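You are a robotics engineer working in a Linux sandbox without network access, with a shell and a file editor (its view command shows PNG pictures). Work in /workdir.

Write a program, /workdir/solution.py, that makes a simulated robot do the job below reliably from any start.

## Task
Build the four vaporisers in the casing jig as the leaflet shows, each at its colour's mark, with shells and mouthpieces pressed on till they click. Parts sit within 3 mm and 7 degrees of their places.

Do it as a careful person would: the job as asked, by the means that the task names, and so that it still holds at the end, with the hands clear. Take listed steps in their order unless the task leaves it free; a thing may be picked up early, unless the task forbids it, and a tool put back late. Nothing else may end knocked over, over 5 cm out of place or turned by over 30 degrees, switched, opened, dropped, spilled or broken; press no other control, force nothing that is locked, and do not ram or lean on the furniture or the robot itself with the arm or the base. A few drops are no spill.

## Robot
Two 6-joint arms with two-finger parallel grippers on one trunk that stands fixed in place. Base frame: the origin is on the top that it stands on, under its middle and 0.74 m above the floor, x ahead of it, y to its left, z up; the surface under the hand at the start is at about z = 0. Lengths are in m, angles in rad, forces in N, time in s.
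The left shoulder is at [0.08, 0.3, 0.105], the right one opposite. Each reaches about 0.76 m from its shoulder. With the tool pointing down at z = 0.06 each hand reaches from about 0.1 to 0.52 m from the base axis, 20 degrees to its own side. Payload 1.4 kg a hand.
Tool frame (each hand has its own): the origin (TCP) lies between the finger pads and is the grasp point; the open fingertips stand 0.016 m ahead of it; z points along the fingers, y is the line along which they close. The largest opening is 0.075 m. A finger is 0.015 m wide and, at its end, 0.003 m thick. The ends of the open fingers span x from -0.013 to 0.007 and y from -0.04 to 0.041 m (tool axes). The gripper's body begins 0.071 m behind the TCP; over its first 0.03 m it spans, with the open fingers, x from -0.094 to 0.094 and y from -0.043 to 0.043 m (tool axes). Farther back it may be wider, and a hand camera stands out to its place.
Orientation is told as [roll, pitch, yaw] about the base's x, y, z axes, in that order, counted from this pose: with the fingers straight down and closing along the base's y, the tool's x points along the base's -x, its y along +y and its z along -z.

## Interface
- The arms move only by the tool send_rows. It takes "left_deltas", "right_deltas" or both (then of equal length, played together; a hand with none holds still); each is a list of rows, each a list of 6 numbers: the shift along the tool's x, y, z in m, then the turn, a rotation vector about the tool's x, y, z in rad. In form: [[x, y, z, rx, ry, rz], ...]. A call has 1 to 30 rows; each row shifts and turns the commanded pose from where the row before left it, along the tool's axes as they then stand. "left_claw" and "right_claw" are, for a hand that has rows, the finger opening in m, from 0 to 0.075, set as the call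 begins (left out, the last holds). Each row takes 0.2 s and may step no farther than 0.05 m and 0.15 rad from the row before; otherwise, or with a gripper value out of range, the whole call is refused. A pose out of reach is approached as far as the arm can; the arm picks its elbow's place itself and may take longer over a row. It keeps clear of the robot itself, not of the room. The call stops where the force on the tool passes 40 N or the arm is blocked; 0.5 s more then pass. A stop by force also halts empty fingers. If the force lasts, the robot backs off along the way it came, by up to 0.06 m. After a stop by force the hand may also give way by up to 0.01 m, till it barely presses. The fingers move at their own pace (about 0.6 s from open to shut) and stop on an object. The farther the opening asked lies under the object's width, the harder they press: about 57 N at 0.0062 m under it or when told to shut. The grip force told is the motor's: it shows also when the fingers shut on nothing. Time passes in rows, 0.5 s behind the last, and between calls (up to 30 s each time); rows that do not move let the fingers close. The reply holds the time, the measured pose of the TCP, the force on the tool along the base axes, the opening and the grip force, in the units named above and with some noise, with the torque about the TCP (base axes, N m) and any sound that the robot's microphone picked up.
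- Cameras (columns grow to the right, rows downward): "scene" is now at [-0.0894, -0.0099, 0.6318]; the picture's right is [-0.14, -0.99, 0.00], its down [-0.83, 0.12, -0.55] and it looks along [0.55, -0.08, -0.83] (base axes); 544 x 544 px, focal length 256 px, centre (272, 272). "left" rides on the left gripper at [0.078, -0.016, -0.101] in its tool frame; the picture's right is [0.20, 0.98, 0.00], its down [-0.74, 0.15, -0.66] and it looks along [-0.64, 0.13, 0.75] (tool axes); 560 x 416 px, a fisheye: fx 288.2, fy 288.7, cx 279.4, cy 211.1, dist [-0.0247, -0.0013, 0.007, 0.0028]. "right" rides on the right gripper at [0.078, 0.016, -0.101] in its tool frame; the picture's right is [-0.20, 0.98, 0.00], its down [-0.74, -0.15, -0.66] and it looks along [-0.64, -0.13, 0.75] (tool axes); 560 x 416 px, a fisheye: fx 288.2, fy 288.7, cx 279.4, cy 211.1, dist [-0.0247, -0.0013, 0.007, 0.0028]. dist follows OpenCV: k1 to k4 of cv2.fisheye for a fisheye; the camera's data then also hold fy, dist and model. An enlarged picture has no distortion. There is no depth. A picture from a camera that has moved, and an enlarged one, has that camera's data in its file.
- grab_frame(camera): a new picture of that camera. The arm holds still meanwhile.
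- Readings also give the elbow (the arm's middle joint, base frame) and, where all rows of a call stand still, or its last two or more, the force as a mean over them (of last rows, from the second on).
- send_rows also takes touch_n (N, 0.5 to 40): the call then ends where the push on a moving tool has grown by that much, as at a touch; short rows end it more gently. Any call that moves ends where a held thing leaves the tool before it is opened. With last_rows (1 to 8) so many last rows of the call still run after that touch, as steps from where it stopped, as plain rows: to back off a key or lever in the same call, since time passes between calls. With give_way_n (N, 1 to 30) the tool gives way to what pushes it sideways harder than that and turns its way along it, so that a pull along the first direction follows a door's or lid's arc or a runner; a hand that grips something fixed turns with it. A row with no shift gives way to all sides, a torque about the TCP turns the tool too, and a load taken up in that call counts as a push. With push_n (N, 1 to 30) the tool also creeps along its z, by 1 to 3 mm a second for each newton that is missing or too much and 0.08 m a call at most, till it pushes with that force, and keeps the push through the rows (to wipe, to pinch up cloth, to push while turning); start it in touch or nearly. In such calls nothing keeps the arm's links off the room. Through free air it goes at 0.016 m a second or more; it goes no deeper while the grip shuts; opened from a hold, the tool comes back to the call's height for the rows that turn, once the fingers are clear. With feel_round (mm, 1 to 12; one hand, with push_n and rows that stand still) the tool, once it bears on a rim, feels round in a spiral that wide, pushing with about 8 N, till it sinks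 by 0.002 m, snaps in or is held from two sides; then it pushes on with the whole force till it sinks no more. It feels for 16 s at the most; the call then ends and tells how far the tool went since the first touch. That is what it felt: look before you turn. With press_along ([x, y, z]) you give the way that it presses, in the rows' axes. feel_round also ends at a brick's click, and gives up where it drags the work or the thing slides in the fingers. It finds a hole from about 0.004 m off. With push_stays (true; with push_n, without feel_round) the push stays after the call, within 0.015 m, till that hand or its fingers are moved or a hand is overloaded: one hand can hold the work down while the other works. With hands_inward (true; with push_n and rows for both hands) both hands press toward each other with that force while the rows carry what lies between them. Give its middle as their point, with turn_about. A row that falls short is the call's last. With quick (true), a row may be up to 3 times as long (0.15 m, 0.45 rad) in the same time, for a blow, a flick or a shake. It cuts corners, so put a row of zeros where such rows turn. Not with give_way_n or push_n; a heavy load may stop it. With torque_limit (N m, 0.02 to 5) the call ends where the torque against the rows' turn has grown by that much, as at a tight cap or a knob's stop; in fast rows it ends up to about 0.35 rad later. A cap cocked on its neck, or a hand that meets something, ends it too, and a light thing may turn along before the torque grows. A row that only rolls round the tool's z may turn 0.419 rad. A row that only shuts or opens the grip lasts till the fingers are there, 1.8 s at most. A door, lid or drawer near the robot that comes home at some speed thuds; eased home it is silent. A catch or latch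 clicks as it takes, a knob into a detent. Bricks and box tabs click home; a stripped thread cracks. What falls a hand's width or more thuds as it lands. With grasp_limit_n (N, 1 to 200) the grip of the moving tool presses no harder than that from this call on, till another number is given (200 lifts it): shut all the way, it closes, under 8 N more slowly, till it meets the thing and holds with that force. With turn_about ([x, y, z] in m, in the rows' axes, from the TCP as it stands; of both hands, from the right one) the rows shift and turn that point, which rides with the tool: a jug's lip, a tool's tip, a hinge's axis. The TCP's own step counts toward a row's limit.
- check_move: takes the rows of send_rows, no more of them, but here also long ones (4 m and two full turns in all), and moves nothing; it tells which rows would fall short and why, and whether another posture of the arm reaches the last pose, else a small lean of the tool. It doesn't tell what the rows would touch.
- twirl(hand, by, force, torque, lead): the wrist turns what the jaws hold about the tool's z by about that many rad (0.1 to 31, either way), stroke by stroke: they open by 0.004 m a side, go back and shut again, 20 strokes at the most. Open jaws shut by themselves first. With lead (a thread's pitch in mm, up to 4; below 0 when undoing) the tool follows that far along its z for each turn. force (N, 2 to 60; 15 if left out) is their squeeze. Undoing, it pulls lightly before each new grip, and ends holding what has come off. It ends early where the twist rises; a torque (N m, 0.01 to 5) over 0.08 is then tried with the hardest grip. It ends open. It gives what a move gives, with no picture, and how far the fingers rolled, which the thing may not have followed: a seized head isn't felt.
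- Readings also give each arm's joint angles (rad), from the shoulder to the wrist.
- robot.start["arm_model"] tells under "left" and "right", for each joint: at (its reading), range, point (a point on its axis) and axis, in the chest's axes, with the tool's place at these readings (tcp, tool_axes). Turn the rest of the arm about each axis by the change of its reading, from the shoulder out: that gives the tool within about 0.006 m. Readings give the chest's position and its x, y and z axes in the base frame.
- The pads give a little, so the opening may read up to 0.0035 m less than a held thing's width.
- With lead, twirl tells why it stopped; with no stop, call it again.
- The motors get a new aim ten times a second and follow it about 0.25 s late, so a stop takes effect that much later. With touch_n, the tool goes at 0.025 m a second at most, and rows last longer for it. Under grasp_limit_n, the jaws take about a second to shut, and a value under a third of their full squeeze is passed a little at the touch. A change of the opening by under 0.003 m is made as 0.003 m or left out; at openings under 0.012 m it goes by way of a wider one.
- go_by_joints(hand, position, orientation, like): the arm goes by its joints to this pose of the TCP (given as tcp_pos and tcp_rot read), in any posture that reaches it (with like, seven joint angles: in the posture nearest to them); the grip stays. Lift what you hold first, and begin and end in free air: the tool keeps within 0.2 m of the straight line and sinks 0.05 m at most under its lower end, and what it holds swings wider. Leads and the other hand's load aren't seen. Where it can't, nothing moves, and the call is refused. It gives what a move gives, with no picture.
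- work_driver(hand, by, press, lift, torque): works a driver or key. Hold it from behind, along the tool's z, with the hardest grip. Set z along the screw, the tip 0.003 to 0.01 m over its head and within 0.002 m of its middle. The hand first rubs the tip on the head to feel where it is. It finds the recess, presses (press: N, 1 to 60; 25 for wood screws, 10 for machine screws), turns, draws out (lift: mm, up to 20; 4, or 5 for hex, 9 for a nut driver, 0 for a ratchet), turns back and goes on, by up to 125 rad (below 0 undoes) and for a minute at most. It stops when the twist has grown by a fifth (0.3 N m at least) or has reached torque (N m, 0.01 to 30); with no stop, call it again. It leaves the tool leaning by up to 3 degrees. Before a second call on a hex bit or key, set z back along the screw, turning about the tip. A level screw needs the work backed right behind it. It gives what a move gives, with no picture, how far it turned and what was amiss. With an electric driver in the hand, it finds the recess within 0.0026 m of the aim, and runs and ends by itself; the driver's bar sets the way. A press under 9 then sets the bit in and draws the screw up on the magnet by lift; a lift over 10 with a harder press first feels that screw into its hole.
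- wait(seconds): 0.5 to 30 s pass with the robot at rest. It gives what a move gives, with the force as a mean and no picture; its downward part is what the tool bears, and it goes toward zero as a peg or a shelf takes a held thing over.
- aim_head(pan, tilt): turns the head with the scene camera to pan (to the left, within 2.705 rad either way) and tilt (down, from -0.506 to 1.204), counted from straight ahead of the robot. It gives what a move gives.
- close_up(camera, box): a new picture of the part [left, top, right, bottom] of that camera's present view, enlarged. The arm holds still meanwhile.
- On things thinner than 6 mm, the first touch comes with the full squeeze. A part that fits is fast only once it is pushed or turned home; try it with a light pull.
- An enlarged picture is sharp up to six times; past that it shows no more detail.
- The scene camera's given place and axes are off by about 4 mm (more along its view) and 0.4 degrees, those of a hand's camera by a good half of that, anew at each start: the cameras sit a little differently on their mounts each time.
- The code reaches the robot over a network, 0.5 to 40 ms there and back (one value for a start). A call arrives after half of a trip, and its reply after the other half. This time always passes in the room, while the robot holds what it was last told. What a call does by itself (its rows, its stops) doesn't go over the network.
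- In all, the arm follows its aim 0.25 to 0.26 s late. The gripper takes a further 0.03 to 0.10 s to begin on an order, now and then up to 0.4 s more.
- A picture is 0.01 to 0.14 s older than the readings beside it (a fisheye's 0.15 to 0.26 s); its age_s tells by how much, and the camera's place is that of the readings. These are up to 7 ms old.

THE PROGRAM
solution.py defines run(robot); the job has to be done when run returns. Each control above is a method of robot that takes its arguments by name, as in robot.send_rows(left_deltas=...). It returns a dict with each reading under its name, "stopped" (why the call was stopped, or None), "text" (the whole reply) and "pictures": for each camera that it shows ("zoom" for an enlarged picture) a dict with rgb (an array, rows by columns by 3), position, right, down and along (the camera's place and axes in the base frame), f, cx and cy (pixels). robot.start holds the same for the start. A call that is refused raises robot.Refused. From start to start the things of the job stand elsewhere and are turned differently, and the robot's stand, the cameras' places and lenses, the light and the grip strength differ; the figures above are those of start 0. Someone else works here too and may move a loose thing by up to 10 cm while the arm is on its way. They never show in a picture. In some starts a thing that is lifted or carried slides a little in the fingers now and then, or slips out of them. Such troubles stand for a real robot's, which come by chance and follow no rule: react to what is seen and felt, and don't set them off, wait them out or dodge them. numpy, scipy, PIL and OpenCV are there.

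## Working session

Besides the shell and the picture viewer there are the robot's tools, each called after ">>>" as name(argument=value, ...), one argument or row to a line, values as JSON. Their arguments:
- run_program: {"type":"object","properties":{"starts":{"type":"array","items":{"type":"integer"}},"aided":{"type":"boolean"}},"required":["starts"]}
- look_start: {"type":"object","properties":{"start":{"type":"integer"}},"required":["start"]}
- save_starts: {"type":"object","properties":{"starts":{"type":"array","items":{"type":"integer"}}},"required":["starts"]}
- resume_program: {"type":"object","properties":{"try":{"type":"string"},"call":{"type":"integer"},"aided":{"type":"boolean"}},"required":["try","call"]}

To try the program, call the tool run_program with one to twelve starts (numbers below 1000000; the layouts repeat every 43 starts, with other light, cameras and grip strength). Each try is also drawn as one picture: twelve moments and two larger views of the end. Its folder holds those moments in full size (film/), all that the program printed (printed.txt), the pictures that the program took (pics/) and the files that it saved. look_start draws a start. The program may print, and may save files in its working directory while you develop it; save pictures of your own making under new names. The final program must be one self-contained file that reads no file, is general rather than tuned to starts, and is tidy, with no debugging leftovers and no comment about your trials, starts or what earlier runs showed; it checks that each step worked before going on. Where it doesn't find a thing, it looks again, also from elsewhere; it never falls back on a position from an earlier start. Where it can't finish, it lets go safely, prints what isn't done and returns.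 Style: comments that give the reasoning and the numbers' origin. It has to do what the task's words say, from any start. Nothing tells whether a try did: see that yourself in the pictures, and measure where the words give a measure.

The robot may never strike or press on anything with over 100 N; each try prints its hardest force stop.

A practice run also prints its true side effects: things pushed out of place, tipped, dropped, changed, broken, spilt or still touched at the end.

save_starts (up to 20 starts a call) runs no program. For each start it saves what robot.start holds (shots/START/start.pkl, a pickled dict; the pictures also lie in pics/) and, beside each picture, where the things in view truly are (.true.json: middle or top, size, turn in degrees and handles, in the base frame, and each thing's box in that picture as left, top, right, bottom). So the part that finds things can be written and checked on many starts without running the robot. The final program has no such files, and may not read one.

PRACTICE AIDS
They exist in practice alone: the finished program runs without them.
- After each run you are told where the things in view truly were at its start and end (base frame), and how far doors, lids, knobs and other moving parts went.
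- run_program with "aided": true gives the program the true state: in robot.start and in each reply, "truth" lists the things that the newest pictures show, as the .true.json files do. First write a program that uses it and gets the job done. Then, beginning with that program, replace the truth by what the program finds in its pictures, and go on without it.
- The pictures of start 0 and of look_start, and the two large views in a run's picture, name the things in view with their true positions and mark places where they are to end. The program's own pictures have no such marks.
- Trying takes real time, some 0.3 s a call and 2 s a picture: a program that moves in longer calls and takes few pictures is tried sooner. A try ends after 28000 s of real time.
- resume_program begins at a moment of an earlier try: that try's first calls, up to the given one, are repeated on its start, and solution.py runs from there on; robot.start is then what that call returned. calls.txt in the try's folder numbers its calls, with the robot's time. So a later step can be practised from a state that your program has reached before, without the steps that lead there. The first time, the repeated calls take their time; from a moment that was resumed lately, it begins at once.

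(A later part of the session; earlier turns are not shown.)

```bash
cd /workdir; cat src/f_arm.py
```

```text
from e_find import *  # DEV

# ---------------------------------------------------------------------------
# The arms. Links and ranges are those of robot.start["arm_model"]; all six joints
# stand at zero with the arm straight up, and functions take stacks of postures.
# ---------------------------------------------------------------------------
AXES = (2, 1, 1, 1, 0, 2)
LINKS = np.array([(0, 0, 0), (20, 0, 0), (0, 0, 264), (-60, 0, 245), (0, 0, 73.9), (0, 0, 0)]) * MM
FLANGE = shift(44 * MM, 0, 166.4 * MM)
KINK = np.arctan2(60, 245)  # the elbow's angle when the arm is stretched
# Each range is cut short of its stop, and the elbow's of the stretched arm.
LOWEST = np.array([-2.5, -1.45, KINK + 0.25, -1.5, -1.42, -2.0])
HIGHEST = np.array([2.5, 1.95, 2.98, 1.5, 1.42, 2.0])
PARKED = np.array([0, -0.45, 1.3, 0.9, 0, 0])  # folded high over its own foot
# Rough weights (link, place along it in m, kg): only the way they bend the joints counts.
WEIGHTS = ((1, 0.13, 1.2), (2, 0.13, 1.0), (3, 0.05, 0.45), (4, 0.0, 0.4), (5, 0.07, 0.7))
REACH = np.array([0.4, 0.45, 0.35, 0.26, 0.24, 0.13])  # about how far a radian of each joint moves the hand
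WIDE = 75 * MM
EMPTY = 3 * MM  # the thinnest thing held, a squeezed seal, keeps the jaws 6 mm apart


class Trouble(Exception):
    """A step went wrong in a way that a new look at the bench may mend."""


def link_frames(foot, Q):
    """The pose of each link and, last, of the tool."""
    frames, T = [], foot
    for j, axis in enumerate(AXES):
        a, b = (axis + 1) % 3, (axis + 2) % 3
        M = np.zeros(Q.shape[:-1] + (4, 4)) + shift(*LINKS[j])
        M[..., a, a] = M[..., b, b] = np.cos(Q[..., j])
        M[..., b, a] = np.sin(Q[..., j])
        M[..., a, b] = -M[..., b, a]
        T = T @ M
        frames.append(T)
    return frames + [T @ FLANGE]


def joints_for(foot, T):
    """The joint angles that put the tool at T; NaN where it is too far."""
    T = inv(foot) @ T
    R = T[..., :3, :3]
    wrist = T[..., :3, 3] - R @ FLANGE[:3, 3]
    swing = np.arctan2(wrist[..., 1], wrist[..., 0])
    c, s = np.cos(swing)[..., None], np.sin(swing)[..., None]
    outward, across = c * R[..., 0, :] + s * R[..., 1, :], c * R[..., 1, :] - s * R[..., 0, :]
    pitch = (np.arctan2(outward[..., 2], R[..., 2, 2]) + 1) % (2 * np.pi) - 1
    x = np.hypot(wrist[..., 0], wrist[..., 1]) - LINKS[1, 0] - LINKS[4, 2] * np.sin(pitch)
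    z = wrist[..., 2] - LINKS[4, 2] * np.cos(pitch)
    upper, fore = LINKS[2, 2], norm(LINKS[3])
    cosine = (x * x + z * z - upper ** 2 - fore ** 2) / (2 * upper * fore)
    bend = np.arccos(np.where(np.abs(cosine) <= 1, cosine, np.nan))
    shoulder = np.arctan2(x, z) - np.arctan2(fore * np.sin(bend), upper + fore * np.cos(bend))
    return np.stack([swing, shoulder, bend + KINK, pitch - shoulder - bend - KINK,
                     -np.arcsin(np.clip(across[..., 2], -1, 1)), np.arctan2(across[..., 0], across[..., 1])], -1)


def gravity_torques(Q):
    """What the arm's weight puts on the four middle joints (N m)."""
    frames = link_frames(np.eye(4), Q)
    torques = np.zeros(Q.shape[:-1] + (4,))
    for link, along, mass in WEIGHTS:
        for j in range(1, min(link, 4) + 1):
            lever = frames[link][..., :3, 3] + along * frames[link][..., :3, 2] - frames[j][..., :3, 3]
            axis = frames[j][..., :3, AXES[j]]
            torques[..., j - 1] += 9.81 * mass * (lever[..., 0] * axis[..., 1] - lever[..., 1] * axis[..., 0])
    return torques


def levers(frames, P):
    """For each joint, the torque that a unit of force at point P puts on it, as a row."""
    return np.stack([np.cross(F[..., :3, axis], P - F[..., :3, 3]) for F, axis in zip(frames, AXES)], -2)


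def between(A, B, step, turn=0.1):
    """Poses on the straight way from A to B, without A."""
    d = gap(A, B)
    n = max(1, int(np.ceil(max(norm(d[:3]) / step, norm(d[3:]) / turn))))
    return [nudge(A, d * k / n) for k in range(1, n + 1)]


class Arm:
    """One arm, with what its camera has taught about where its readings are wrong.

    `errors` holds the nudge of the foot (6), the joints' offsets (6), the give of the four
    middle joints under the arm's weight (4) and the nudge of the camera on its mount (6);
    `doubt` is their covariance. Postures and poses are true ones unless called readings.
    """

    # The offsets give the 2 to 6 degrees that the hand is said to be off; most of it is in the wrist.
    DOUBT = np.diag(np.r_[np.array([6, 6, 3]) * MM, np.array([0.4, 0.4, 0.6, 1, 1, 1.2, 3, 3, 3]) * DEG,
                          np.array([0.04, 0.04, 0.2, 0.5]) * DEG, [2.5 * MM] * 3, [0.3 * DEG] * 3] ** 2)
    GIVE = np.array([0.05, 0.05, 0.35, 0.9]) * DEG  # per N m, seen as the camera's sag over many postures
    # N m per rad: from the force read against the command's lead, with the fingers on the bench.
    STIFFNESS = np.array([300, 260, 300, 13, 13, 10])
    REST = spread(0.7, 0.2)  # what this model leaves unexplained

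    def __init__(self, robot, hand):
        self.robot, self.hand, self.reply = robot, hand, robot.start
        self.side = 1 if hand == "left" else -1
        self.errors, self.doubt = np.r_[np.zeros(12), self.GIVE, np.zeros(6)], self.DOUBT.copy()
        self.read_foot = shift(0.06, 0.3 * self.side, 0.105)
        picture = robot.start["pictures"][hand]
        self.gains = white_balance(picture["rgb"])
        self.lens = View(picture, self.gains)
        self.told_mount = inv(self.reading) @ self.lens.C
        self.aim = self.reading  # the commanded pose, by dead reckoning
        self.free_lead = np.zeros(6)
        self.opening = WIDE
        self.held = None  # the part in the fingers
        self.gripped = self.in_hand = None  # its pose in the tool's frame, as it was gripped and as it was seen
        self.seen_well = 0.0  # how sharply it was seen so
        self.sounds, self.calibrated = [], False
        self.barred = np.zeros((0, 6))  # postures that the robot would not take

    def read(self, name):
        return self.reply[f"{self.hand}_{name}"]

    @property
    def reading(self):
        roll, pitch, yaw = self.read("tcp_rot")
        return pose(rz(yaw) @ ry(pitch) @ rx(roll) @ DOWN, self.read("tcp_pos"))

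    @property
    def force(self):
        return np.array(self.reply.get(f"{self.hand}_mean force", self.read("ft_force")))

    @property
    def foot(self):
        return nudge(self.read_foot, self.errors[:6])

    @property
    def mount(self):
        return nudge(self.told_mount, self.errors[16:])

    @property
    def posture(self):
        Q = joints_for(self.read_foot, self.reading)
        return Q + self.bend(Q, self.errors)

    @property
    def tool(self):
        return link_frames(self.foot, self.posture)[-1]

    @property
    def load(self):
        """The shape of the held part. The pads give by 1.3 mm under the full grip of about 52 N."""
        if self.held.kind is SEAL:
            width = self.read("gripper_width") + (0.4 + 0.017 * self.read("grasp_force")) * MM
            return squeezed_seal(int(np.abs(self.gripped[1, :2]).argmax()), round(width, 4))
        return self.held.shape

    @property
    def carried(self):
        """The pose of the held part."""
        return self.tool @ self.in_hand

    @staticmethod
    def bend(Q, errors):
        """True joint angles less their readings."""
        bend = np.zeros(Q.shape) + errors[6:12]
        bend[..., 1:5] += errors[12:16] * gravity_torques(Q)
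        return bend

    def camera(self, errors=None, Q=None):
        """The camera's pose, at the present or other joint readings."""
        errors = self.errors if errors is None else errors
        Q = joints_for(self.read_foot, self.reading) if Q is None else Q
        tool = link_frames(nudge(self.read_foot, errors[:6]), Q + self.bend(Q, errors))[-1]
        return tool @ nudge(self.told_mount, errors[16:])

    def as_read(self, Q):
        return Q - self.bend(Q - self.bend(Q, self.errors), self.errors)

    def from_barred(self, Q):
        """How far postures are from the nearest barred one, counted as at the hand."""
        return np.linalg.norm((Q[..., None, :] - self.barred) * REACH, axis=-1).min(-1, initial=1.0)

    def strain(self, Q):
        """0 for an easy posture, 1 or more at the ends of the joints' ranges, inf beyond them.
        With elbow and wrist folded tight, or with the arm right across the front of the pole, the
        robot often finds it too near its own body."""
        near = (ramp(Q[..., 2] + Q[..., 3], 3.35, 3.8) + 1.5 * ramp(-self.side * Q[..., 0], 1.3, 1.65)
                + 4 * ramp(-self.from_barred(Q), -0.15, -0.05))
        Q = Q - self.errors[6:12]
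        spare = np.minimum(Q - LOWEST, HIGHEST - Q).min(-1)
        return np.where(spare > 0, ramp(-spare, -0.25, 0) ** 2 + near, np.inf)

    # -- Moving ---------------------------------------------------------------

    def rows(self, poses):
        """The argument of a call that takes the command through these poses."""
        steps = [inv(A) @ B for A, B in zip([self.aim, *poses], poses)]
        return {f"{self.hand}_deltas": [[float(x) for x in (*D[:3, 3], *rotvec(D[:3, :3]))] for D in steps]}

    def refuses(self, path):
        """Asks the robot whether it would go through these postures; the first that it would not is barred."""
        Q = path[::-(len(path) // 30 + 1)][::-1]
        text = self.robot.check_move(**self.rows(link_frames(self.read_foot, self.as_read(Q))[-1]))["text"]
        short = re.search(r"short: row (\d+)", text)
        if short:
            dev.say("   ?", text[:200], len(Q))  # DEV
            self.barred = np.vstack([self.barred, Q[int(short[1]) - 1]])
        return bool(short)

    def send(self, poses, opening=None, retreat=True, **options):
        """Commands the poses one per row; returns why the arm stopped short, or None."""
        if opening is not None:
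            self.opening = float(np.clip(opening, 0, WIDE))
            options[f"{self.hand}_claw"] = self.opening
        origin = self.aim
        for first in range(0, len(poses), 30):
            start, chunk = self.aim, poses[first:first + 30]
            self.reply = self.robot.send_rows(**self.rows(chunk), **options)
            self.aim, text = chunk[-1], self.reply["text"]
            self.sounds += [word for word in ("snap", "click", "thud") if word in text]
            dev.reply(self)  # DEV
            short = re.search(r"out of reach.*?row (\d+)", text)
            why = self.reply["stopped"] or (short and "out of reach")
            if why and "row's line" in text:
                way = gap(start, self.aim)
                share = (self.reading - start)[:3, 3] @ way[:3] / (way[:3] @ way[:3] + 1e-12)
                self.aim = nudge(start, way * min(share, 1))
            elif why or "push_n" in options:
                self.aim = self.reading
            if self.held and ("left the tool" in text or self.read("gripper_width") < EMPTY):
                part, self.held = self.held, None
                part.lose(apply(self.tool @ self.in_hand, part.shape.centre))
                raise Trouble(f"the {part.name} slipped out of the {self.hand} hand")
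            if short and retreat:  # that posture is barred, and two rows back there is room to go round it
                row = first + int(short[1]) - 1
                Q = joints_for(self.read_foot, np.array([poses[row], self.reading]))
                Q = Q[np.isnan(Q[0]).any() * 1]
                self.barred = np.vstack([self.barred, Q + self.bend(Q, self.errors)])
                way = [self.aim, *[origin, *poses][max(row - 1, 0):row + 1][::-1]]
                self.send([T for A, B in zip(way, way[1:]) for T in between(A, B, 0.03)], retreat=False)
            if why:
                return why
        return None

    def stay(self, rows=1, opening=None, **options):
        return self.send([self.aim] * rows, opening, **options)

    def follow(self, path, opening=None):
        """Goes through true postures, one per row."""
        lag = gap(self.aim, self.reading)
        if norm(lag[:3]) > 4 * MM or norm(lag[3:]) > 1.5 * DEG:  # more than friction explains
            self.aim = self.reading
        poses = [self.aim]
        for T in link_frames(self.read_foot, self.as_read(np.array(path)))[-1]:
            poses += between(poses[-1], T, 0.049, 0.148)
        why = self.send(poses[1:] + poses[-1:], opening)
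        if why:
            raise Trouble(f"the {self.hand} arm stopped on its way: {why}")

    def reading_for(self, T):
        Q = joints_for(self.foot, T)
        if np.isnan(Q).any():
            raise Trouble(f"the {self.hand} arm is too short")
        return link_frames(self.read_foot, self.as_read(Q))[-1]

    def line(self, *stops, start=None, step=12 * MM, opening=None, rest=0, **options):
        """Goes straight from stop to stop. The command keeps its present lead over the tool, which
        counts as being at `start` if that is given: so it does not pull at what guides it."""
        poses, start = [self.aim], self.reading if start is None else self.reading_for(start)
        for T in stops:
            poses += between(poses[-1], nudge(self.aim, gap(start, self.reading_for(T))), step)
        return self.send(poses[1:] + poses[-1:] * rest, opening, **options)

    def bear(self, point, newtons):
        """Presses down harder on a point by so much, without pushing it sideways.

        Each joint is a spring, so its command has to lead by its torque over its stiffness.
        """
        Q = joints_for(self.read_foot, self.reading)
        torques = -newtons * levers(link_frames(self.foot, self.posture), point)[:, 2]
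        lead = gap(self.reading, link_frames(self.read_foot, Q + torques / self.STIFFNESS)[-1])
        poses = between(self.aim, nudge(self.aim, lead), 2 * MM)
        return self.send(poses + poses[-1:])

    def ease(self):
        """Takes the push off: the command goes back to the lead that it had in free air."""
        return self.send(between(self.aim, nudge(self.reading, self.free_lead), 4 * MM))

    def sink(self, T, depths, limit=3.5):
        """From pose T, goes down to each depth in turn till it meets something; True if it has.

        The arm gives by about 4 N for each mm, so short steps keep the touch gentle. The robot's
        own stop at a touch is fooled by the joints' friction, and shifts the hand sideways.
        """
        for above, depth in zip([0, *depths], depths):
            guard = dict(touch_n=12) if depth - above > 4 * MM else {}
            why = self.line(shift(z=-depth) @ T, start=shift(z=-above) @ T, step=5 * MM if guard else 1.3 * MM, **guard)
            dev.say("      sink %.1f" % (depth / MM), dev.six(gap(T, self.tool)), self.force)  # DEV
            if why or self.force[2] > limit:
                return True
        return False

    def settle(self, T, near=0.5 * MM, tries=3):
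        """Friction leaves each move off by about 0.5 mm, at random: tries again till it is near."""
        for _ in range(tries):
            off = gap(self.tool, T) * [1, 1, 0.6, 1, 1, 1]
            if norm(off[:3]) < near and norm(off[3:]) < 0.7 * DEG:
                break
            self.line(T)
        self.free_lead = gap(self.reading, self.aim)

    # -- Looking --------------------------------------------------------------

    def look(self, points=None, margin=0.0):
        """A picture that holds the points with a margin, enlarged if they allow it."""
        C, side = self.camera(), np.inf
        if points is not None:
            P = apply(inv(C), points)
            uv = self.lens.project(P)
            side = max(np.ptp(uv, axis=0).max() + 2 * margin * self.lens.f[0] / norm(P.mean(0)), 100)
        if side > self.lens.size.min():
            picture = self.robot.grab_frame(camera=self.hand)["pictures"][self.hand]
        else:
            low = np.clip((uv.min(0) + uv.max(0) - side) / 2, 0, self.lens.size - side)
            box = [float(x) for x in (*low, *(low + side))]
            picture = self.robot.close_up(camera=self.hand, box=box)["pictures"]["zoom"]
        self.gains = white_balance(picture["rgb"], self.gains)
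        return View(picture, self.gains, C)

    def screens(self):
        """The fingers and what they hold, as things that hide others from the camera."""
        things = [Thing("fingers", fingers_shape(round(self.read("gripper_width"), 4)), self.tool)]
        return things + ([Thing("load", self.load, self.carried)] if self.held else [])

    def slopes(self, seen):
        """How a pose in the camera's frame, seen(errors), changes with each of the errors."""
        now = seen(self.errors)
        return np.stack([gap(now, seen(self.errors + 1e-5 * e)) for e in np.eye(len(self.errors))], 1) / 1e-5

    def learn(self, slopes, prior, guess, fit):
        """A Kalman step on the errors, from a fit that began at guess +- prior."""
        lever = self.doubt @ slopes.T
        self.errors = self.errors + lever @ np.linalg.solve(prior, gap(guess, fit.T))
        self.doubt = self.doubt - lever @ np.linalg.solve(np.eye(6) + fit.info @ prior, fit.info) @ lever.T
        self.doubt = (self.doubt + self.doubt.T) / 2
        self.doubt[:16, :16] += 5e-4 * self.DOUBT[:16, :16]  # never grow too sure of a rough model

    def learn_mount(self):
        """Finds the camera's place on the hand from the fingers' outline; True if that worked."""
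        fingers = self.screens()[0]
        view = self.look(apply(fingers.T, np.vstack([p.corners for p in fingers.shape.pieces[1::3]])), 22 * MM)
        slopes = self.slopes(lambda errors: inv(nudge(self.told_mount, errors[16:])))
        guess, prior = inv(self.mount), slopes @ self.doubt @ slopes.T + spread(0.2, 0.1)
        slack = 1.5 * MM + 3 * np.sqrt(prior[0, 0])
        fit = Fit(view, fingers.shape, guess, prior, slack=slack)
        dev.fit(view, fit, "fingers")  # DEV
        if fit.support > 0.6:
            self.learn(slopes, prior, guess, fit)
        return fit.support > 0.6

    def find(self, view, shape, T, doubt, others, trust=0.65):
        """Fits a thing that is believed at T +- doubt, and learns from it if the fit is good.

        The result's `world` is where this arm has to go to meet the thing, its own errors
        included, and `doubt` the covariance of that.
        """
        Q = joints_for(self.read_foot, self.reading)
        slopes = self.slopes(lambda errors: inv(self.camera(errors, Q)) @ T)
        back = inv(self.camera())
        R = turn6(back[:3, :3])
        guess, prior = back @ T, slopes @ self.doubt @ slopes.T + self.REST + R @ doubt @ R.T
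        slack = 1.5 * MM + 2.5 * np.sqrt(prior[0, 0] + prior[1, 1])
        others = [(o.shape, back @ o.T) for o in list(others) + self.screens()]
        fit = best_fit(view, shape, guess, prior, others, slack)
        off = gap(guess, fit.T)
        fit.surprise = float(np.sqrt(off @ np.linalg.solve(prior, off)))
        if fit.support > trust and fit.count > 40 and fit.surprise < 5:
            self.learn(slopes, prior, guess, fit)
        view.C = self.camera()
        fit.world = view.C @ fit.T
        fit.doubt = R.T @ np.linalg.inv(fit.info + np.linalg.inv(prior)) @ R
        return fit
```

```bash
cd /workdir; cat src/h_bench.py
```

```text
from g_plan import *  # DEV


# ---------------------------------------------------------------------------
# The bench: what stands where, as the cameras last saw it.
# ---------------------------------------------------------------------------
NARROW = 14 * MM  # fingers this close hide little from their camera
HIGH = 95 * MM  # over a core that was not seen, even one that stands on the jig


class Nest:
    """A place in the jig, and the parts built in it so far."""

    def __init__(self, jig, k, colour):
        self.T, self.colour, self.parts = jig.T @ shift((k - 1.5) * PITCH * MM, 0, PLATE * MM), colour, []
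        self.doubtful, self.troubles = False, 0

    @property
    def kind(self):
        """What goes in next; None when it is complete."""
        return STEPS[len(self.parts)] if len(self.parts) < len(STEPS) else None

    def takes(self, part):
        return part.kind is self.kind and part.paint in (self.colour, WHITE)

    def seats(self, kind):
        """The ways round that a part may sit, over the cap as that lies."""
        T = self.under(self.parts[0].T if self.parts else self.T, self.T) @ shift(z=kind.level)
        return [T, T @ HALF_TURN][:1 + kind.symmetric]

    def under(self, T, like):
        """The upright pose on the plate under pose T, the same way round as pose `like`."""
        M = inv(self.T) @ T
        yaw = wrap(np.arctan2(M[1, 0], M[0, 0]), np.pi) + np.pi * (like[:3, 0] @ self.T[:3, 0] < 0)
        return self.T @ pose(rz(yaw), (*M[:2, 3], 0))

    def begun(self, part):
        """The seat of a part that is already on its way there, and needs only a push."""
        for seat in self.seats(part.kind) if part.kind.clicks else ():
            height = np.clip(part.T[2, 3] - seat[2, 3], 0, part.kind.lips[0] - 2 * MM)
            if within(shift(z=height) @ seat, part.T, (0, 0, 0), 4 * MM, 7):
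                return seat
        return None


class Bench:
    def __init__(self, robot):
        self.robot, self.rng = robot, np.random.default_rng(0)
        self.arms = [Arm(robot, hand) for hand in ("left", "right")]
        self.parts, self.nests = new_parts(), []
        self.jig, self.furniture = None, []
        self.base = [Thing("pole", POLE_FOOT, shift(5 * MM))] + [
            Thing("plate", ARM_PLATE, shift(*arm.read_foot[:2, 3])) for arm in self.arms]
        self.out = None  # the arm that is not parked
        self.misread = []  # what the scene camera took for a part, and a hand's camera did not

    def things(self, without=None):
        """All that stands on the bench."""
        held = [arm.held for arm in self.arms]
        return [t for t in self.base + self.furniture + self.parts
                if t.T is not None and t is not without and t not in held]

    def near(self, point, without=None):
        return [t for t in self.things(without) if t.shape.radius < 0.2 and norm(t.middle - point) < t.shape.radius + 0.12]

    def loose(self):
        """The parts that are not built in, and whose places are known."""
        built = [part for nest in self.nests for part in nest.parts]
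        return [part for part in self.parts if part.T is not None and part not in built]

    def missing(self):
        return [part for part in self.parts if part.T is None]

    def space(self, arm, floor=0.0):
        return Space(arm, self.arms[arm is self.arms[0]], self.things(), floor)

    # -- Getting about ----------------------------------------------------------

    def travel(self, arm, Q, opening=None, floor=0.0):
        """Takes an arm to a posture through free air, after parking the other."""
        if self.out not in (None, arm):
            self.park()
        self.out = arm
        load = (arm.load, arm.in_hand) if arm.held else None
        width = arm.read("gripper_width") if opening is None else max(opening, arm.opening)
        space = self.space(arm, floor)
        try:
            for _ in range(6):
                path = space.route(arm.posture, Q, width, load, self.rng)
                if not arm.refuses(path):
                    break
                if arm.from_barred(Q) < 5 * MM:
                    raise Trouble(f"the {arm.hand} arm would meet the robot itself")
        except Trouble:
            if space.room(arm.posture, width, load) < 5 * MM:  # hemmed in: straight up is the way out
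                arm.line(shift(z=40 * MM) @ arm.tool @ shift(z=-15 * MM), step=8 * MM, rest=1)
            raise
        if load:  # DEV
            dev.say("   carry", len(path), "rows, top %.0f" % (link_frames(arm.foot, path)[-1][:, 2, 3].max() / MM))  # DEV
        arm.follow(path, opening)

    def go(self, arm, T, opening=None):
        Q = joints_for(arm.foot, T)
        if np.isnan(Q).any():
            raise Trouble(f"the {arm.hand} arm is too short")
        self.travel(arm, Q, opening)

    def park(self):
        if self.out:
            self.travel(self.out, PARKED)
            self.out = None

    def unfold(self):
        """From the start, both hands go straight up and back; nothing has been seen yet."""
        for arm in self.arms:
            if self.jig is None and norm((arm.posture - PARKED) * REACH) > 0.05:
                arm.learn_mount()
                Q = np.linspace(arm.posture, PARKED, 40)
                arm.follow(self.space(arm).timed(Q, np.full(len(Q), FAR)), 40 * MM)

    # -- The scene camera -------------------------------------------------------

    def overview(self, pan=0.0, tilt=1.05):
        """One sharp picture of the bench, put together from enlarged tiles; None without a jig in it."""
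        self.robot.aim_head(pan=pan, tilt=tilt)
        frame = self.robot.grab_frame(camera="scene")["pictures"]["scene"]
        gains = white_balance(frame["rgb"][200:350, 200:350])
        coarse = View(frame, gains)
        jig = self.jig.T if self.jig else find_jig(coarse)
        if jig is None:
            return None
        corners = [(x, jig[1, 3] + y, 0) for x in (-0.05, 0.62) for y in (-0.5, 0.42)]
        uv = np.clip(coarse.pixels(np.array(corners)), 0, coarse.size - 1)
        low, high = uv.min(0) - (0, 12), uv.max(0)
        f = 1000  # gives about 1.3 px per mm at the bench
        zoom, tile = f / frame["f"], coarse.size[0] * frame["f"] / f
        centre = (np.array([frame["cx"], frame["cy"]]) - low) * zoom
        size = tuple(int(n) for n in (high - low) * zoom)
        image, tiles = np.zeros((size[1], size[0], 3), np.uint8), [frame]
        counts = np.ceil((high - low) / (0.98 * tile)).astype(int)
        for u, v in itertools.product(*(np.linspace(a, max(a, b - tile), n) for a, b, n in zip(low, high, counts))):
            u, v = np.clip((u, v), 0, coarse.size - tile)
            box = [float(x) for x in (u, v, u + tile, v + tile)]
            tiles.append(self.robot.close_up(camera="scene", box=box)["pictures"]["zoom"])
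        for picture in tiles:
            k = f / picture["f"]
            M = np.c_[k * np.eye(2), centre - 0.5 - k * (np.array([picture["cx"], picture["cy"]]) - 0.5)]
            cv2.warpAffine(picture["rgb"], M, size, image, cv2.INTER_LINEAR, cv2.BORDER_TRANSPARENT)
        view = View(dict(frame, rgb=image, f=f, cx=centre[0], cy=centre[1]), gains)
        # The jig lies level on the bench, which tells how the camera truly sits.
        prior = spread([6, 6, 12], 0.4, view.C[:3, :3]) + spread(0, [0, 0, 3])
        fit = locate(view, JIG, jig, prior, [part for part in self.parts if part.T is not None], 8 * MM)
        dev.say("jig support", fit.support)  # DEV
        if fit.support < 0.4:
            return None
        if self.jig is None:
            P, ray = fit.world[:3, 3], fit.world[:3, 3] - view.C[:3, 3]
            self.jig = Thing("jig", JIG, pose(rz(np.arctan2(fit.world[1, 0], fit.world[0, 0])), P - ray * P[2] / ray[2]))
            self.nests = [Nest(self.jig, k, colour) for k, colour in enumerate(COLOURS)]
        view.C = self.jig.T @ inv(fit.T)
        return view

    def furnish(self, view):
        """Rack, leaflet and the next station's lid are sought where the station's plan has them,
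        counted from the jig; the walls belong to the bench that the jig is screwed to."""
        self.furniture = [self.jig]
        for name, shape, place, play in (("rack", RACK, (0, 0.114), 15), ("leaflet", LEAFLET, (0, 0.218), 15),
                                         ("lid", LID, (-0.42, 0.045), 8)):
            fit = locate(view, shape, self.jig.T @ shift(*place), spread([play, play, 0.5], [0.1, 0.1, 3]), slack=2 * play * MM)
            dev.say(name, fit.support, dev.six(gap(self.jig.T @ shift(*place), fit.world)))  # DEV
            self.furniture.append(Thing(name, shape, fit.world))
        for size, place in (((100, 1400), (0.572, 0)), ((2000, 100), (0, 0.462)), ((420, 420), (-0.7, 0.18))):
            height = 900 if 100 in size else 150
            self.furniture.append(Thing("wall", Shape([block(MIXED, 0, height, *size)], spacing=1), self.jig.T @ shift(*place)))

    def zone(self, P, margin=0.0):
        """Whether a part of this job can be at P: between lid and wall, and not behind the leaflet."""
        x, y, _ = apply(inv(self.jig.T), P)
        return (-0.37 + margin < x < 0.52 - margin and y + margin < (0.225 if abs(x) < 0.21 + margin else 0.4)
                and P[0] > -0.08 + margin)

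    def robot_screens(self):
        """The robot as it hides the bench from a camera."""
        screens = [self.base[0]]
        for arm in self.arms:
            screens.append(Thing("foot", ARM_FOOT, shift(*arm.read_foot[:2, 3])))
            screens.append(Thing("upper arm", UPPER_ARM, link_frames(arm.foot, arm.posture)[1]))
        return screens

    def gone(self, view, screens, part):
        """Whether a view shows that a part is not where it was thought."""
        others = self.near(part.middle, part) + screens
        corners = apply(part.T, part.shape.corners)
        if in_sight(view, view.C, corners[corners[:, 2] > part.middle[2]], others).mean() < 0.7:
            return False
        fit = locate(view, part.shape, part.T, spread(2.5, 2), others, 6 * MM, fine=False)
        if fit.support < 0.6:  # DEV
            dev.say("   doubt", part.name, "%.2f" % fit.support, fit.count, dev.six(gap(part.T, fit.world)))  # DEV
        return fit.support < 0.45 or not within(part.T, fit.world, part.shape.centre, 7 * MM, 12)

    def search(self, view, screens, distance, parts, askew=False):
        """Seeks missing parts in a view. Returns the places of the paint that is still unexplained."""
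        search = Search(view, self.furniture[:3] + self.base[1:], screens, self.zone, distance, askew)
        for part in search.run(parts, [part for part in self.parts if part.T is not None]):
            part.clicked = False
            dev.say("found", part.name, (part.middle * 1e3).round(), "tilt", round(np.arccos(part.T[2, 2]) / DEG), "askew" * askew)  # DEV
        gain = search.gains()
        return [P for paint in {part.paint for part in parts if part.T is None} for _, _, P in search.patches(gain, paint)]

    def survey(self):
        """Checks the whole bench with the scene camera. Returns the view and what hides things in it."""
        self.park()
        views = (self.overview(*aim) for aim in ((0, 1.05), (-0.3, 0.95), (0.3, 0.95)))
        view = next((view for view in views if view is not None), None)
        if view is None:
            raise Trouble("the jig is not to be seen")
        self.furnish(view)
        screens = self.robot_screens()
        for part in [part for part in self.loose() if self.gone(view, screens, part)]:
            part.lose()
        for nest in self.nests:  # while the top part is in its place, so are those under it
            top = [part for part in nest.parts if part.kind is not SEAL][-1:]
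            nest.doubtful |= any(self.gone(view, screens, part) for part in top)
        return view, screens

    # -- The hand cameras -------------------------------------------------------

    def calibrate(self, arm):
        """Shows the arm the jig from the postures that teach it most."""
        space = self.space(arm, HIGH)
        choices = np.vstack([space.vantages(self.jig.T[:3, 3], (0.22, far), self.rng)[:40] for far in (0.29, 0.4)])
        good, mounted = 0, 0

        def worth(Q):
            read = arm.as_read(Q)
            slopes = arm.slopes(lambda errors: inv(arm.camera(errors, read)) @ self.jig.T)
            far = norm(arm.camera(None, read)[:3, 3] - self.jig.T[:3, 3]) / 0.25
            return (np.linalg.slogdet(slopes @ arm.doubt @ slopes.T + arm.REST * far ** 2)[1] - 12 * np.log(far)
                    - 2 * norm((Q - arm.posture) * REACH))

        for _ in range(min(10, len(choices))):
            best = np.argmax([worth(Q) for Q in choices])
            self.travel(arm, choices[best], NARROW if mounted else 40 * MM, HIGH)
            choices = np.delete(choices, best, 0)
            if mounted < 2:
                mounted += arm.learn_mount()
            view = arm.look(apply(self.jig.T, JIG.corners) if good else None, 20 * MM)
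            before = arm.camera()  # DEV
            fit = arm.find(view, JIG, self.jig.T, np.zeros((6, 6)), self.things(self.jig), trust=0.55)
            dev.fit(view, fit, "calibrate")  # DEV
            dev.say("   surprise %.1f" % fit.surprise, dev.six(gap(before, arm.camera())), "left", dev.six(gap(self.jig.T, fit.world)))  # DEV
            good += fit.support > 0.55 and fit.surprise < 5
            if good == 5:
                break
        dev.say(arm.hand, dev.six(arm.errors[:6]), arm.errors[6:16] / DEG, dev.six(arm.errors[16:]))  # DEV
        if good < 3:
            raise Trouble(f"the {arm.hand} hand's camera does not find the jig")
        arm.calibrated = True

    def go_and_see(self, point, distances, points, weights, things, floor=0.0):
        """Takes a hand's camera to where it sees most of the weighted points past the things.
        Returns that arm, or None if neither has a view of the point."""
        options = []
        for arm in self.arms:
            for Q in self.space(arm, floor).vantages(point, distances, self.rng)[:16]:
                tool = link_frames(arm.foot, Q)[-1]
                seen = in_sight(arm.lens, tool @ arm.mount, points, things + [Thing("fingers", fingers_shape(NARROW), tool)])
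                options.append((weights[seen].sum() * (1 if arm is self.out else 0.9), arm, Q))
        if not options:
            return None
        _, arm, Q = max(options, key=lambda option: option[0])
        self.travel(arm, Q, NARROW, floor)
        return arm

    def scout(self, view, screens, hints, looks):
        """Seeks the missing parts with the hands' cameras: where there are hints of them, such as
        unexplained paint, where they were last seen, and where the scene camera's view could not see."""
        cells = np.array([(x, y, 10 * MM) for x in np.arange(-0.06, 0.62, 0.02) for y in np.arange(-0.85, 0.85, 0.02)
                          if self.zone((x, y, 0)) and np.hypot(x - 0.06, abs(y) - 0.3) < 0.7])
        cells[room_among(self.furniture[:2], np.c_[cells, np.zeros(len(cells))]) < 20 * MM, 2] = 25 * MM
        free = room_among(self.things() + screens, np.c_[cells, np.zeros(len(cells))]) > 0
        blur = np.exp(-0.5 * (cdist(cells, cells) / 0.04) ** 2)

        def around(P, radius):
            return 0.0 if P is None else np.exp(-0.5 * (np.linalg.norm((cells - P)[:, :2], axis=1) / radius) ** 2)

        # Things are seldom put down level with the arms' feet or behind them.
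        hidden = np.where(in_sight(view, view.C, cells, self.things() + screens), 0.05, 1.0) \
            * (0.15 + ramp(cells[:, 0], -0.02, 0.08))
        for _ in range(looks):
            missing = self.missing()
            if not missing:
                return
            hinted = sum(8 * around(P, 0.02) for P in hints)
            weights = free * sum(part.unseen * (hidden * (1 + 5 * around(part.last_seen, 0.12))
                                                + 3 * around(part.last_seen, 0.04) + hinted) for part in missing)
            point = cells[(blur @ weights).argmax()]
            close, fade = around(point, 0.11) > 0.6, 1 - 0.6 * around(point, 0.04)
            for part in missing:
                part.unseen = part.unseen * fade
            arm = self.go_and_see(point, (0.21, 0.3), cells[close], weights[close],
                                  self.things() + self.robot_screens()[1::2], HIGH)
            if arm is None:
                continue
            view, screens = arm.look(cells[close], 15 * MM), self.robot_screens() + arm.screens()
            for part in self.loose():
                if norm(part.middle - point) < 0.11 and self.gone(view, screens, part):
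                    part.lose()
            for askew in (False, True):
                patches = self.search(view, screens, norm(point - view.C[:3, 3]), self.missing(), askew)
            hints = hints + [P for P in patches if all(norm(P - Q) > 0.03 for Q in hints)]
            seen = close & in_sight(view, view.C, cells, self.things() + screens, 30)
            for part in missing:
                part.unseen = part.unseen * np.where(seen, 0.15, 1)
            dev.scene(view, self.parts, screens)  # DEV
```

```bash
cd /workdir; cat src/i_hands.py
```

```text
from h_bench import *  # DEV


# ---------------------------------------------------------------------------
# Handling: taking a part, setting it down, and building it in.
# ---------------------------------------------------------------------------
# Where a part that catches on an edge is tried next, in mm along and across the camera's
# view. Along it the pictures tell least.
PECKS = np.array([(0, 0), (0, 0), (1.2, 0), (-1.2, 0), (0, 0.9), (0, -0.9), (2.3, 0), (-2.3, 0),
                  (1.2, 1.2), (-1.2, -1.2), (1.2, -1.2), (-1.2, 1.2)]) * MM


class Hands(Bench):
    # -- Loose parts ------------------------------------------------------------

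    def fit_loose(self, arm, part, margin):
        view = arm.look(apply(part.T, part.shape.corners), margin)
        T, others = part.T, self.near(part.middle, part)
        if not part.kind.symmetric:
            marks = [facing(view, part, arm.find(view, part.shape, way, part.doubt, others, trust=np.inf),
                            others + arm.screens()) for way in (T, T @ HALF_TURN)]
            dev.say("   facing %.2f %.2f" % tuple(marks))  # DEV
            T = T @ HALF_TURN if marks[1] > marks[0] + 0.03 else T
        fit = arm.find(view, part.shape, T, part.doubt, others, trust=0.75)
        if part.kind is SHELL and band_wrong(view, part, fit.world, others + arm.screens()):
            T = fit.world @ shift(z=LENGTH * MM) @ pose(rx(np.pi))
            fit = arm.find(view, part.shape, T, part.doubt, others, trust=np.inf)
        dev.fit(view, fit, part.name)  # DEV
        dev.say("   sharp %.2f surprise %.1f" % (fit.sharpness, fit.surprise), dev.six(gap(T, fit.world)))  # DEV
        return fit

    def sight(self, arm, part, margin=16 * MM, least=0.45):
        """Finds where this arm will meet a loose part. One that lies as was thought mostly has a support
        of 0.75 or more; otherwise it is sought all round that place, in any pose. If nothing better
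        turns up, the `least` will do: white on white, half of an outline is not to be seen."""
        believed = Thing(part.name, part.shape, part.T)
        fit = self.fit_loose(arm, part, margin)
        if fit.support < 0.75:
            view = arm.look(apply(part.T, part.shape.corners), 70 * MM)
            for askew in (False, True):
                part.lose(believed.middle)
                self.search(view, self.robot_screens() + arm.screens(), norm(believed.middle - view.C[:3, 3]), [part], askew)
                dev.scene(view, [part], self.parts)  # DEV
                if part.T is not None:
                    fit = max(fit, self.fit_loose(arm, part, margin), key=lambda f: f.sharpness)
                if fit.support > 0.75:
                    break
        if fit.support < least:
            self.misread.append(believed)
            part.lose(believed.middle)
            raise Trouble(f"the {part.name} is not where it was seen")
        part.T, part.doubt = fit.world, fit.doubt + spread(1, 0.5)

    # -- The part in the hand ---------------------------------------------------

    def feel_load(self, arm, view, others):
        """Measures how the held part sits in the fingers; True if it is seen there.

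        It can slide down between them, and swing a little about the line that they close along. But
        it seldom does, while glossy sides and a white ground often make a wrong pose fit fairly well:
        so the pose that it had is given up only for one that fits clearly better.
        """
        M, back = inv(arm.mount), inv(view.C)
        others = [(t.shape, back @ t.T) for t in others] + [(arm.screens()[0].shape, M)]
        pinch, R = TIP / 2 * UP, turn6(M[:3, :3])
        down = np.r_[-arm.tool[2, :3] * [1, 0, 1], 0, 0, 0]

        def fit_from(start, T, shifts, turns, slide, slack):
            lever = np.eye(6)
            lever[:3, 3:] = -skew(T[:3, 3] - pinch)
            prior = lever @ spread(shifts, turns) @ lever.T + np.outer(down, down) * slide ** 2
            return Fit(view, arm.load, M @ T, R @ prior @ R.T, others, slack, M @ start)

        def swung(degrees):
            return shift(*pinch) @ pose(ry(degrees * DEG)) @ shift(*-pinch) @ arm.in_hand

        # Each fit is tied to the grip, since errors along the line of sight would add up from fit to fit.
        tries = ((1 * MM,) if arm.seen_well else (1 * MM, 2 * MM, 5 * MM))
        fit = max((fit_from(arm.in_hand, arm.gripped, [1, 0.5, 1], [1, 2, 1], MM, slack) for slack in tries),
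                  key=lambda f: f.evidence)
        if fit.support < 0.8:
            starts = [nudge(arm.in_hand, down * by * MM) for by in (0, 2, 4, 8)] + [swung(a) for a in (-7, 7)]
            moved = max((fit_from(T, arm.in_hand, [1.5, 0.5, 1.5], [1, 5, 1], 5 * MM, slack)
                         for T in starts for slack in (2 * MM, 6 * MM)[:1 + (T is starts[0])]), key=lambda f: f.evidence)
            dev.say("   still %.2f %.2f %.0f moved %.2f %.2f %.0f" % (fit.support, fit.sharpness, fit.evidence, moved.support, moved.sharpness, moved.evidence), dev.six(gap(fit.T, moved.T)))  # DEV
            if moved.support > 0.6 and moved.evidence > fit.evidence + 0.15 * max(fit.count, 100):
                fit, arm.gripped, arm.seen_well = moved, arm.mount @ moved.T, 0.0
        dev.say("   in hand", dev.six(gap(arm.gripped, arm.mount @ fit.T)), "step", dev.six(gap(arm.in_hand, arm.mount @ fit.T)), "sharp %.2f" % fit.sharpness)  # DEV
        view.load_fit = fit  # DEV
        seen = fit.support > (0.35 if arm.seen_well else 0.5)
        if seen and fit.sharpness > arm.seen_well - 0.12:
            arm.in_hand, arm.seen_well = arm.mount @ fit.T, max(arm.seen_well, fit.sharpness)
        return seen

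    def check_load(self, arm):
        view = arm.look(apply(arm.carried, arm.load.corners), 14 * MM)
        seen = self.feel_load(arm, view, self.near(arm.tool[:3, 3]))
        dev.fit(view, view.load_fit, "held")  # DEV
        return seen

    @staticmethod
    def shifted(move, times=1):
        """Whether the part has moved in the fingers by more than the move's clearances allow for."""
        return not move.begun and not within(move.G, inv(move.arm.in_hand), TIP * UP, times * 4 * MM, times * 6)

    def take(self, move):
        """Grips and lifts a part; leaves it alone if it turns out to lie otherwise than was planned for."""
        arm, part, planned = move.arm, move.part, move.part.T
        self.go(arm, planned @ move.G @ shift(z=-BACK), move.opening)
        self.sight(arm, part)
        if not within(planned, part.T, part.shape.centre, 7 * MM, 9):
            return
        tool = part.T @ move.G
        blocked = arm.line(tool @ shift(z=-0.8 * BACK), tool @ shift(z=-2 * MM), step=8 * MM) or norm(arm.force) > 9
        if not blocked:
            arm.settle(tool, 0.7 * MM)
            pinched = inv(arm.tool) @ part.T @ shift(z=move.height)
            dev.say("   closing", dev.six(gap(inv(move.G), inv(arm.tool) @ part.T)), arm.force)  # DEV
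            arm.stay(opening=0.0, grasp_limit_n=part.kind.squeeze)
        width = arm.read("gripper_width")
        dev.say("   width %.1f of %.1f" % (width / MM, move.width / MM), arm.read("grasp_force"), arm.force)  # DEV
        if blocked or not move.width / 2 < width < move.width + 3 * MM:
            arm.stay(opening=move.opening)
            arm.line(arm.tool @ shift(z=-BACK), step=8 * MM, rest=1)
            part.doubt = part.doubt + spread([2, 2, 0], [0, 0, 2])
            raise Trouble(f"the fingers missed the {part.name}")
        # The jaws have centred the part and squared it up between them.
        meant = inv(move.G) @ shift(z=move.height)
        arm.gripped = arm.in_hand = nudge(meant, gap(meant, pinched) * [1, 0, 1, 0, 1, 0]) @ shift(z=-move.height)
        arm.held, arm.seen_well = part, 0.0
        if not move.begun:
            arm.line(shift(z=LIFT) @ arm.tool, step=8 * MM, rest=1)
            if not self.check_load(arm):
                raise Trouble(f"the {part.name} does not sit in the fingers as it should")

    @staticmethod
    def let_go(move):
        arm = move.arm
        move.part.T, arm.held = arm.carried, None
        arm.stay(opening=move.release)
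        if arm.read("gripper_width") < move.release - 2 * MM:  # a finger bears on something and would drag it along
            arm.stay(opening=move.width + 2 * MM)
        arm.line(arm.tool @ shift(z=-BACK), step=8 * MM, rest=1)

    def set_down(self, move):
        """Lowers the held part till it touches, lets it go, and sees how it has come to rest."""
        arm, part = move.arm, move.part
        self.go(arm, shift(z=LIFT) @ move.target @ inv(arm.in_hand))
        height = 3 * MM if self.check_load(arm) else LIFT
        if self.shifted(move):
            return
        dev.checkpoint("over place " + part.name, self)  # DEV
        over = shift(z=height) @ move.target @ inv(arm.in_hand)
        arm.line(over, step=8 * MM)
        arm.settle(over, 1.5 * MM)
        arm.sink(arm.tool, np.arange(2 * MM, height + 12 * MM, 1.5 * MM), 2.5)
        arm.ease()
        self.let_go(move)
        part.T, part.doubt, part.clicked = move.rest, spread([2.5, 2.5, 0.7], [1, 1, 4]), False
        self.sight(arm, part, 25 * MM, 0.35)

    def abandon(self, arm):
        """The last resort: lowers the held part onto whatever is under it, and opens the hand."""
        part = arm.held
        low = min(apply(arm.carried, arm.load.corners)[:, 2].min(), arm.tool[2, 3])
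        arm.line(shift(z=-low - 5 * MM) @ arm.tool, step=5 * MM, touch_n=8)
        arm.held = None
        part.lose(arm.carried[:3, 3])
        arm.stay(opening=arm.read("gripper_width") + 12 * MM)
        arm.line(shift(z=LIFT) @ arm.tool @ shift(z=-BACK), step=8 * MM, rest=1)

    # -- Parts in the jig -------------------------------------------------------

    def view_nest(self, arm, nest, points):
        """A picture with the jig in it, which tells where the camera truly is. Returns it with the
        move from true poses to the poses that this arm has to go to for them."""
        view = arm.look(np.vstack([points, nest.T[:3, 3]]), 42 * MM)
        fit = arm.find(view, JIG, self.jig.T, np.zeros((6, 6)), self.things(self.jig))
        view.jig_fit = fit  # DEV
        dev.say("   jig", dev.six(gap(self.jig.T, fit.world)), "sd", dev.six(np.sqrt(np.diag(fit.doubt))))  # DEV
        local = fit.world @ inv(self.jig.T) if fit.support > 0.5 else np.eye(4)
        view.C = inv(local) @ view.C
        view.screens = [Thing(t.name, t.shape, inv(local) @ t.T) for t in arm.screens()]
        return view, local

    def measure(self, view, nest, part, T, doubt, slack=4 * MM):
        """Fits a part that stands in a nest; doubt is in its own axes."""
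        inside = nest.parts[2] if part.kind is SEAL else None
        others = [Thing(t.name, open_shell(t.paint), t.T) if t is inside else t for t in self.near(T[:3, 3], part)]
        R = turn6(T[:3, :3])
        fit = locate(view, part.shape, T, R @ doubt @ R.T + spread(0.25, 0.15), others + view.screens, slack)
        fit.mark = facing(view, part, fit, others + view.screens) if part.kind is CORE else 0.0
        return fit

    def seated(self, view, nest, part):
        """Whether a part sits in its place in the nest; if so, notes just how."""
        kind, seat = part.kind, nest.seats(part.kind)[0]
        doubt = spread([0.8, 0.6, 0.8], [0.6, 0.6, 1.5]) if kind is CORE else spread(1, [0.7, 0.7, 2.5])
        fit = self.measure(view, nest, part, seat, doubt)
        dev.fit(view, [view.jig_fit, fit], "built")  # DEV
        dev.say("   built", dev.own(seat, fit.world), "mark %.2f" % fit.mark, dev.truth(part.name))  # DEV
        # Much of a core's outline is white on white.
        if fit.support < (0.42 if kind is CORE else 0.55) or not within(seat, fit.world, part.shape.centre, 3.5 * MM, 6):
            return False
        if shows_through(view, part.shape, fit, self.jig, self.near(seat[:3, 3], part) + view.screens) > 0.55:
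            return False
        if kind is CORE and fit.mark < max(self.measure(view, nest, part, seat @ HALF_TURN, doubt).mark - 0.1, -0.5):
            return False
        part.T = shift(z=seat[2, 3] - fit.world[2, 3]) @ fit.world
        part.doubt = spread([0.5, 0.5, 0.8], [0.3, 0.3, 0.8])
        return True

    def refit(self, view, nest, base, move):
        """The pose of a built part that the held one is about to go onto."""
        if move.part.kind is SHELL and base.kind is CAP and move.arm.carried[2, 3] < 45 * MM:
            return base.T  # close under the shell too little of the cap is seen
        fit = self.measure(view, nest, base, base.T, base.doubt)
        view.fits.append(fit)  # DEV
        dev.say("   base", dev.six(gap(base.T, fit.world)))  # DEV
        if fit.count > 80 and fit.support < 0.3 and not move.begun:
            dev.fit(view, view.fits, "aim")  # DEV
            raise Trouble(f"the {base.name} is no longer in its place")
        if base.kind is CAP and fit.support > 0.7:  # it has 1.5 mm of play in the nest, and may have been pushed
            base.T = shift(z=base.T[2, 3] - fit.world[2, 3]) @ fit.world
        return fit.world if fit.support > 0.55 else base.T

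    def aim(self, move, nest, lips):
        """Looks at the held part and at what it goes onto. For each of the lips, returns the pose
        that this arm has to bring it down towards for it to pass."""
        arm, kind = move.arm, move.part.kind
        view, local = self.view_nest(arm, nest, apply(arm.carried, arm.load.corners))
        if not self.feel_load(arm, view, self.near(nest.T[:3, 3])):
            raise Trouble(f"the {move.part.name} does not sit in the fingers as it should")
        view.fits = [view.jig_fit, view.load_fit]  # DEV
        goals = {}
        for lip in lips:
            edge = nest.T @ shift(z=lip)
            # A shell goes over the core, which may lean, and only then onto the cap.
            base = next((part for part in nest.parts[2::-1] if kind is not SHELL or lip > 0.02 or part.kind is CAP), None)
            if base:
                edge = self.refit(view, nest, base, move) @ shift(z=kind.level + lip - base.kind.level)
            goals[lip] = local @ shift(z=edge[2, 3] - lip - nest.T[2, 3]) @ nest.under(edge, move.target)
        dev.fit(view, view.fits, "aim")  # DEV
        return goals

    @staticmethod
    def fingers_down(move, lip):
        """The height of the held part at which the opened fingers come level with the lip."""
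        fingers = placed(inv(move.arm.in_hand), hand_balls(move.release, 1))
        return lip - (fingers[:, 2] - fingers[:, 3]).min()

    def depths(self, move, lip):
        """The steps down from 2 mm over a lip: short ones past it, then on till the part must have met
        its seat. Fingers that open inside the shell wedge in it, so with a seal they stay over its rim."""
        kind, end = move.part.kind, -4.5 * MM
        if lip != kind.lips[-1]:
            end = lip - 5.5 * MM
        elif kind is SEAL:
            end = max(self.fingers_down(move, lip) + MM, -MM)
        steps, total = np.r_[3, 4.5, 6, 8:30:2] * MM, lip + 2 * MM - end
        return [*steps[steps < total - 0.7 * MM], total]

    @staticmethod
    def press(arm, point):
        """Presses harder and harder till it clicks; True if it has. Such fits take up to 30 N."""
        for _ in range(14):
            if "snap" in arm.sounds or arm.force[2] > 34 or arm.bear(point, 4):
                break
            dev.say("      press", dev.six(gap(pose(arm.carried[:3, :3], point), arm.carried)), arm.force.round(1), arm.sounds)  # DEV
        return "snap" in arm.sounds

    def pass_lip(self, move, nest, goals, lips):
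        """Brings the held part down past the first of its lips; past the last, on till it is home."""
        arm, kind = move.arm, move.part.kind
        lip, last, presses = lips[0], len(lips) == 1, 0
        for tried, peck in enumerate(PECKS):
            height = gap(goals[lip], arm.carried)[2]
            if tried == 0 and height < lip - 2 * MM:  # it was gripped where it already stood
                met = not last or arm.sink(arm.tool, np.arange(2 * MM, max(height, 0) + 5 * MM, 2 * MM))
            else:
                if height < lip - 2 * MM:
                    arm.line(shift(z=lip - height) @ arm.tool, step=4 * MM)
                guard = dict(touch_n=12) if height > lip + 30 * MM else {}
                if arm.line(shift(z=lip + 4 * MM) @ goals[lip] @ inv(arm.in_hand), step=5 * MM, rest=1, **guard):
                    break
                if tried < 2 or tried % 2 == 0:
                    goals.update(self.aim(move, nest, lips))
                    if self.shifted(move, 2):
                        break
                along = unit((goals[lip] - arm.camera())[:3, 3] * [1, 1, 0])
                offset = peck[0] * along + peck[1] * np.cross(UP, along) + (lip + 2 * MM) * UP
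                over = shift(*offset) @ goals[lip] @ inv(arm.in_hand)
                if arm.line(over):
                    break
                arm.settle(over)
                dev.say("   peck", tried, dev.own(goals[lip], arm.carried), arm.force)  # DEV
                met = arm.sink(over, self.depths(move, lip))
            height = gap(goals[lip], arm.carried)[2]
            dev.say("   lowered", met, "lip %.1f" % (lip / MM), dev.own(goals[lip], arm.carried), arm.force)  # DEV
            # Heights are seen to about 2 mm, so a stop that is less far past the lip may be on it.
            past = lip - 2.3 * MM
            if last:
                past = min(past, (2.6 if kind.clicks and tried < 4 and not move.begun else 5) * MM)
            if kind is CAP and tried:  # the fingers may have stopped it, on the nest's rim
                past = max(past, self.fingers_down(move, lip) + MM)
            if not met or height < past:
                if not last and met:
                    arm.ease()
                if not (last and kind.clicks) or self.press(arm, goals[lip][:3, 3]):
                    return
                presses += 1
            arm.ease()
            if presses == 2:
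                break
        raise Trouble(f"the {move.part.name} does not go home")

    def build_in(self, move, nest):
        """Puts the held part in its place, lets it go and checks it."""
        arm, part, kind = move.arm, move.part, move.part.kind
        if not move.begun:
            self.go(arm, shift(z=kind.rise + HOVER) @ move.target @ inv(arm.in_hand))
        dev.checkpoint("hover " + part.name, self)  # DEV
        try:
            goals = self.aim(move, nest, kind.lips)
            if self.shifted(move):
                return
            arm.sounds = []
            for k in range(len(kind.lips)):
                self.pass_lip(move, nest, goals, kind.lips[k:])
        except Trouble:
            nest.doubtful = True
            if arm.held:
                arm.ease()
                height = gap(move.target, arm.carried)[2]
                # Pulled off again, it might take the others along; let go, it finds its own way straight.
                if kind.clicks and not move.begun and height < 0.8 * kind.lips[0] - 2 * MM:
                    self.let_go(move)
                    part.lose()
                else:
                    arm.line(shift(z=kind.rise + HOVER - height) @ arm.tool, step=6 * MM, rest=1)
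            raise
        part.clicked = kind.clicks
        arm.ease()
        dev.versus(arm, "in")  # DEV
        self.let_go(move)
        view, _ = self.view_nest(arm, nest, apply(move.target, part.shape.corners))
        if not self.seated(view, nest, part):
            nest.doubtful = True
            part.lose()
            raise Trouble(f"the {part.name} is not seen in its place")
        nest.parts.append(part)
        dev.checkpoint("built " + part.name, self)  # DEV

    def inspect(self, nest):
        """Finds out with a hand's camera what truly stands in a nest. A part is taken to have left
        its place only if two views say so."""
        kind = nest.kind or MOUTHPIECE
        corners = apply(nest.seats(kind)[0], next(iter(kind.shapes.values())).corners)
        points = np.vstack([corners[::len(corners) // 30], apply(self.jig.T, JIG.points[::40])])
        others = [t for t in self.things(self.jig) if t not in nest.parts]
        for last in (False, True):
            arm = self.go_and_see(corners.mean(0), (0.17, 0.22), points, self.rng.random(len(points)), others)
            if arm is None:
                raise Trouble("no hand can look at the jig")
            view, _ = self.view_nest(arm, nest, corners)
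            part = next((p for p in self.missing() if nest.takes(p)), None)
            if part and self.on_its_way(view, nest, part):
                break
            if not nest.parts or self.seated(view, nest, nest.parts[-1]):
                if part is None or last:
                    break
            elif last:
                nest.parts.pop().lose()
                while nest.parts and not self.seated(view, nest, nest.parts[-1]):
                    nest.parts.pop().lose()
        nest.doubtful = False

    def on_its_way(self, view, nest, part):
        """Seeks a missing part in its seat and on the way down to it; True if it is there."""
        kind = part.kind
        if self.seated(view, nest, part):
            if part.clicked or not kind.clicks:
                nest.parts.append(part)
            return True
        heights = np.arange(3 * MM, kind.lips[0] + 4 * MM, (3 + 3 * (kind is SHELL)) * MM)
        ways = [pose(rx(a * DEG)) @ turn for a in ((0,) if kind is SHELL else (0, 15, -15))
                for turn in [np.eye(4), HALF_TURN][:2 - kind.symmetric]]
        fits = [self.measure(view, nest, part, nest.seats(kind)[0] @ shift(z=height) @ way, spread(2.5, 6), 5 * MM)
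                for height in heights for way in ways]
        fit = max(fits, key=lambda f: f.sharpness + f.mark)
        dev.fit(view, fit, "on its way")  # DEV
        dev.say("   at", dev.own(nest.seats(kind)[0], fit.world))  # DEV
        if fit.support > 0.7:
            part.T, part.doubt, part.clicked = fit.world, spread(1.5, 2), False
        return fit.support > 0.7
```

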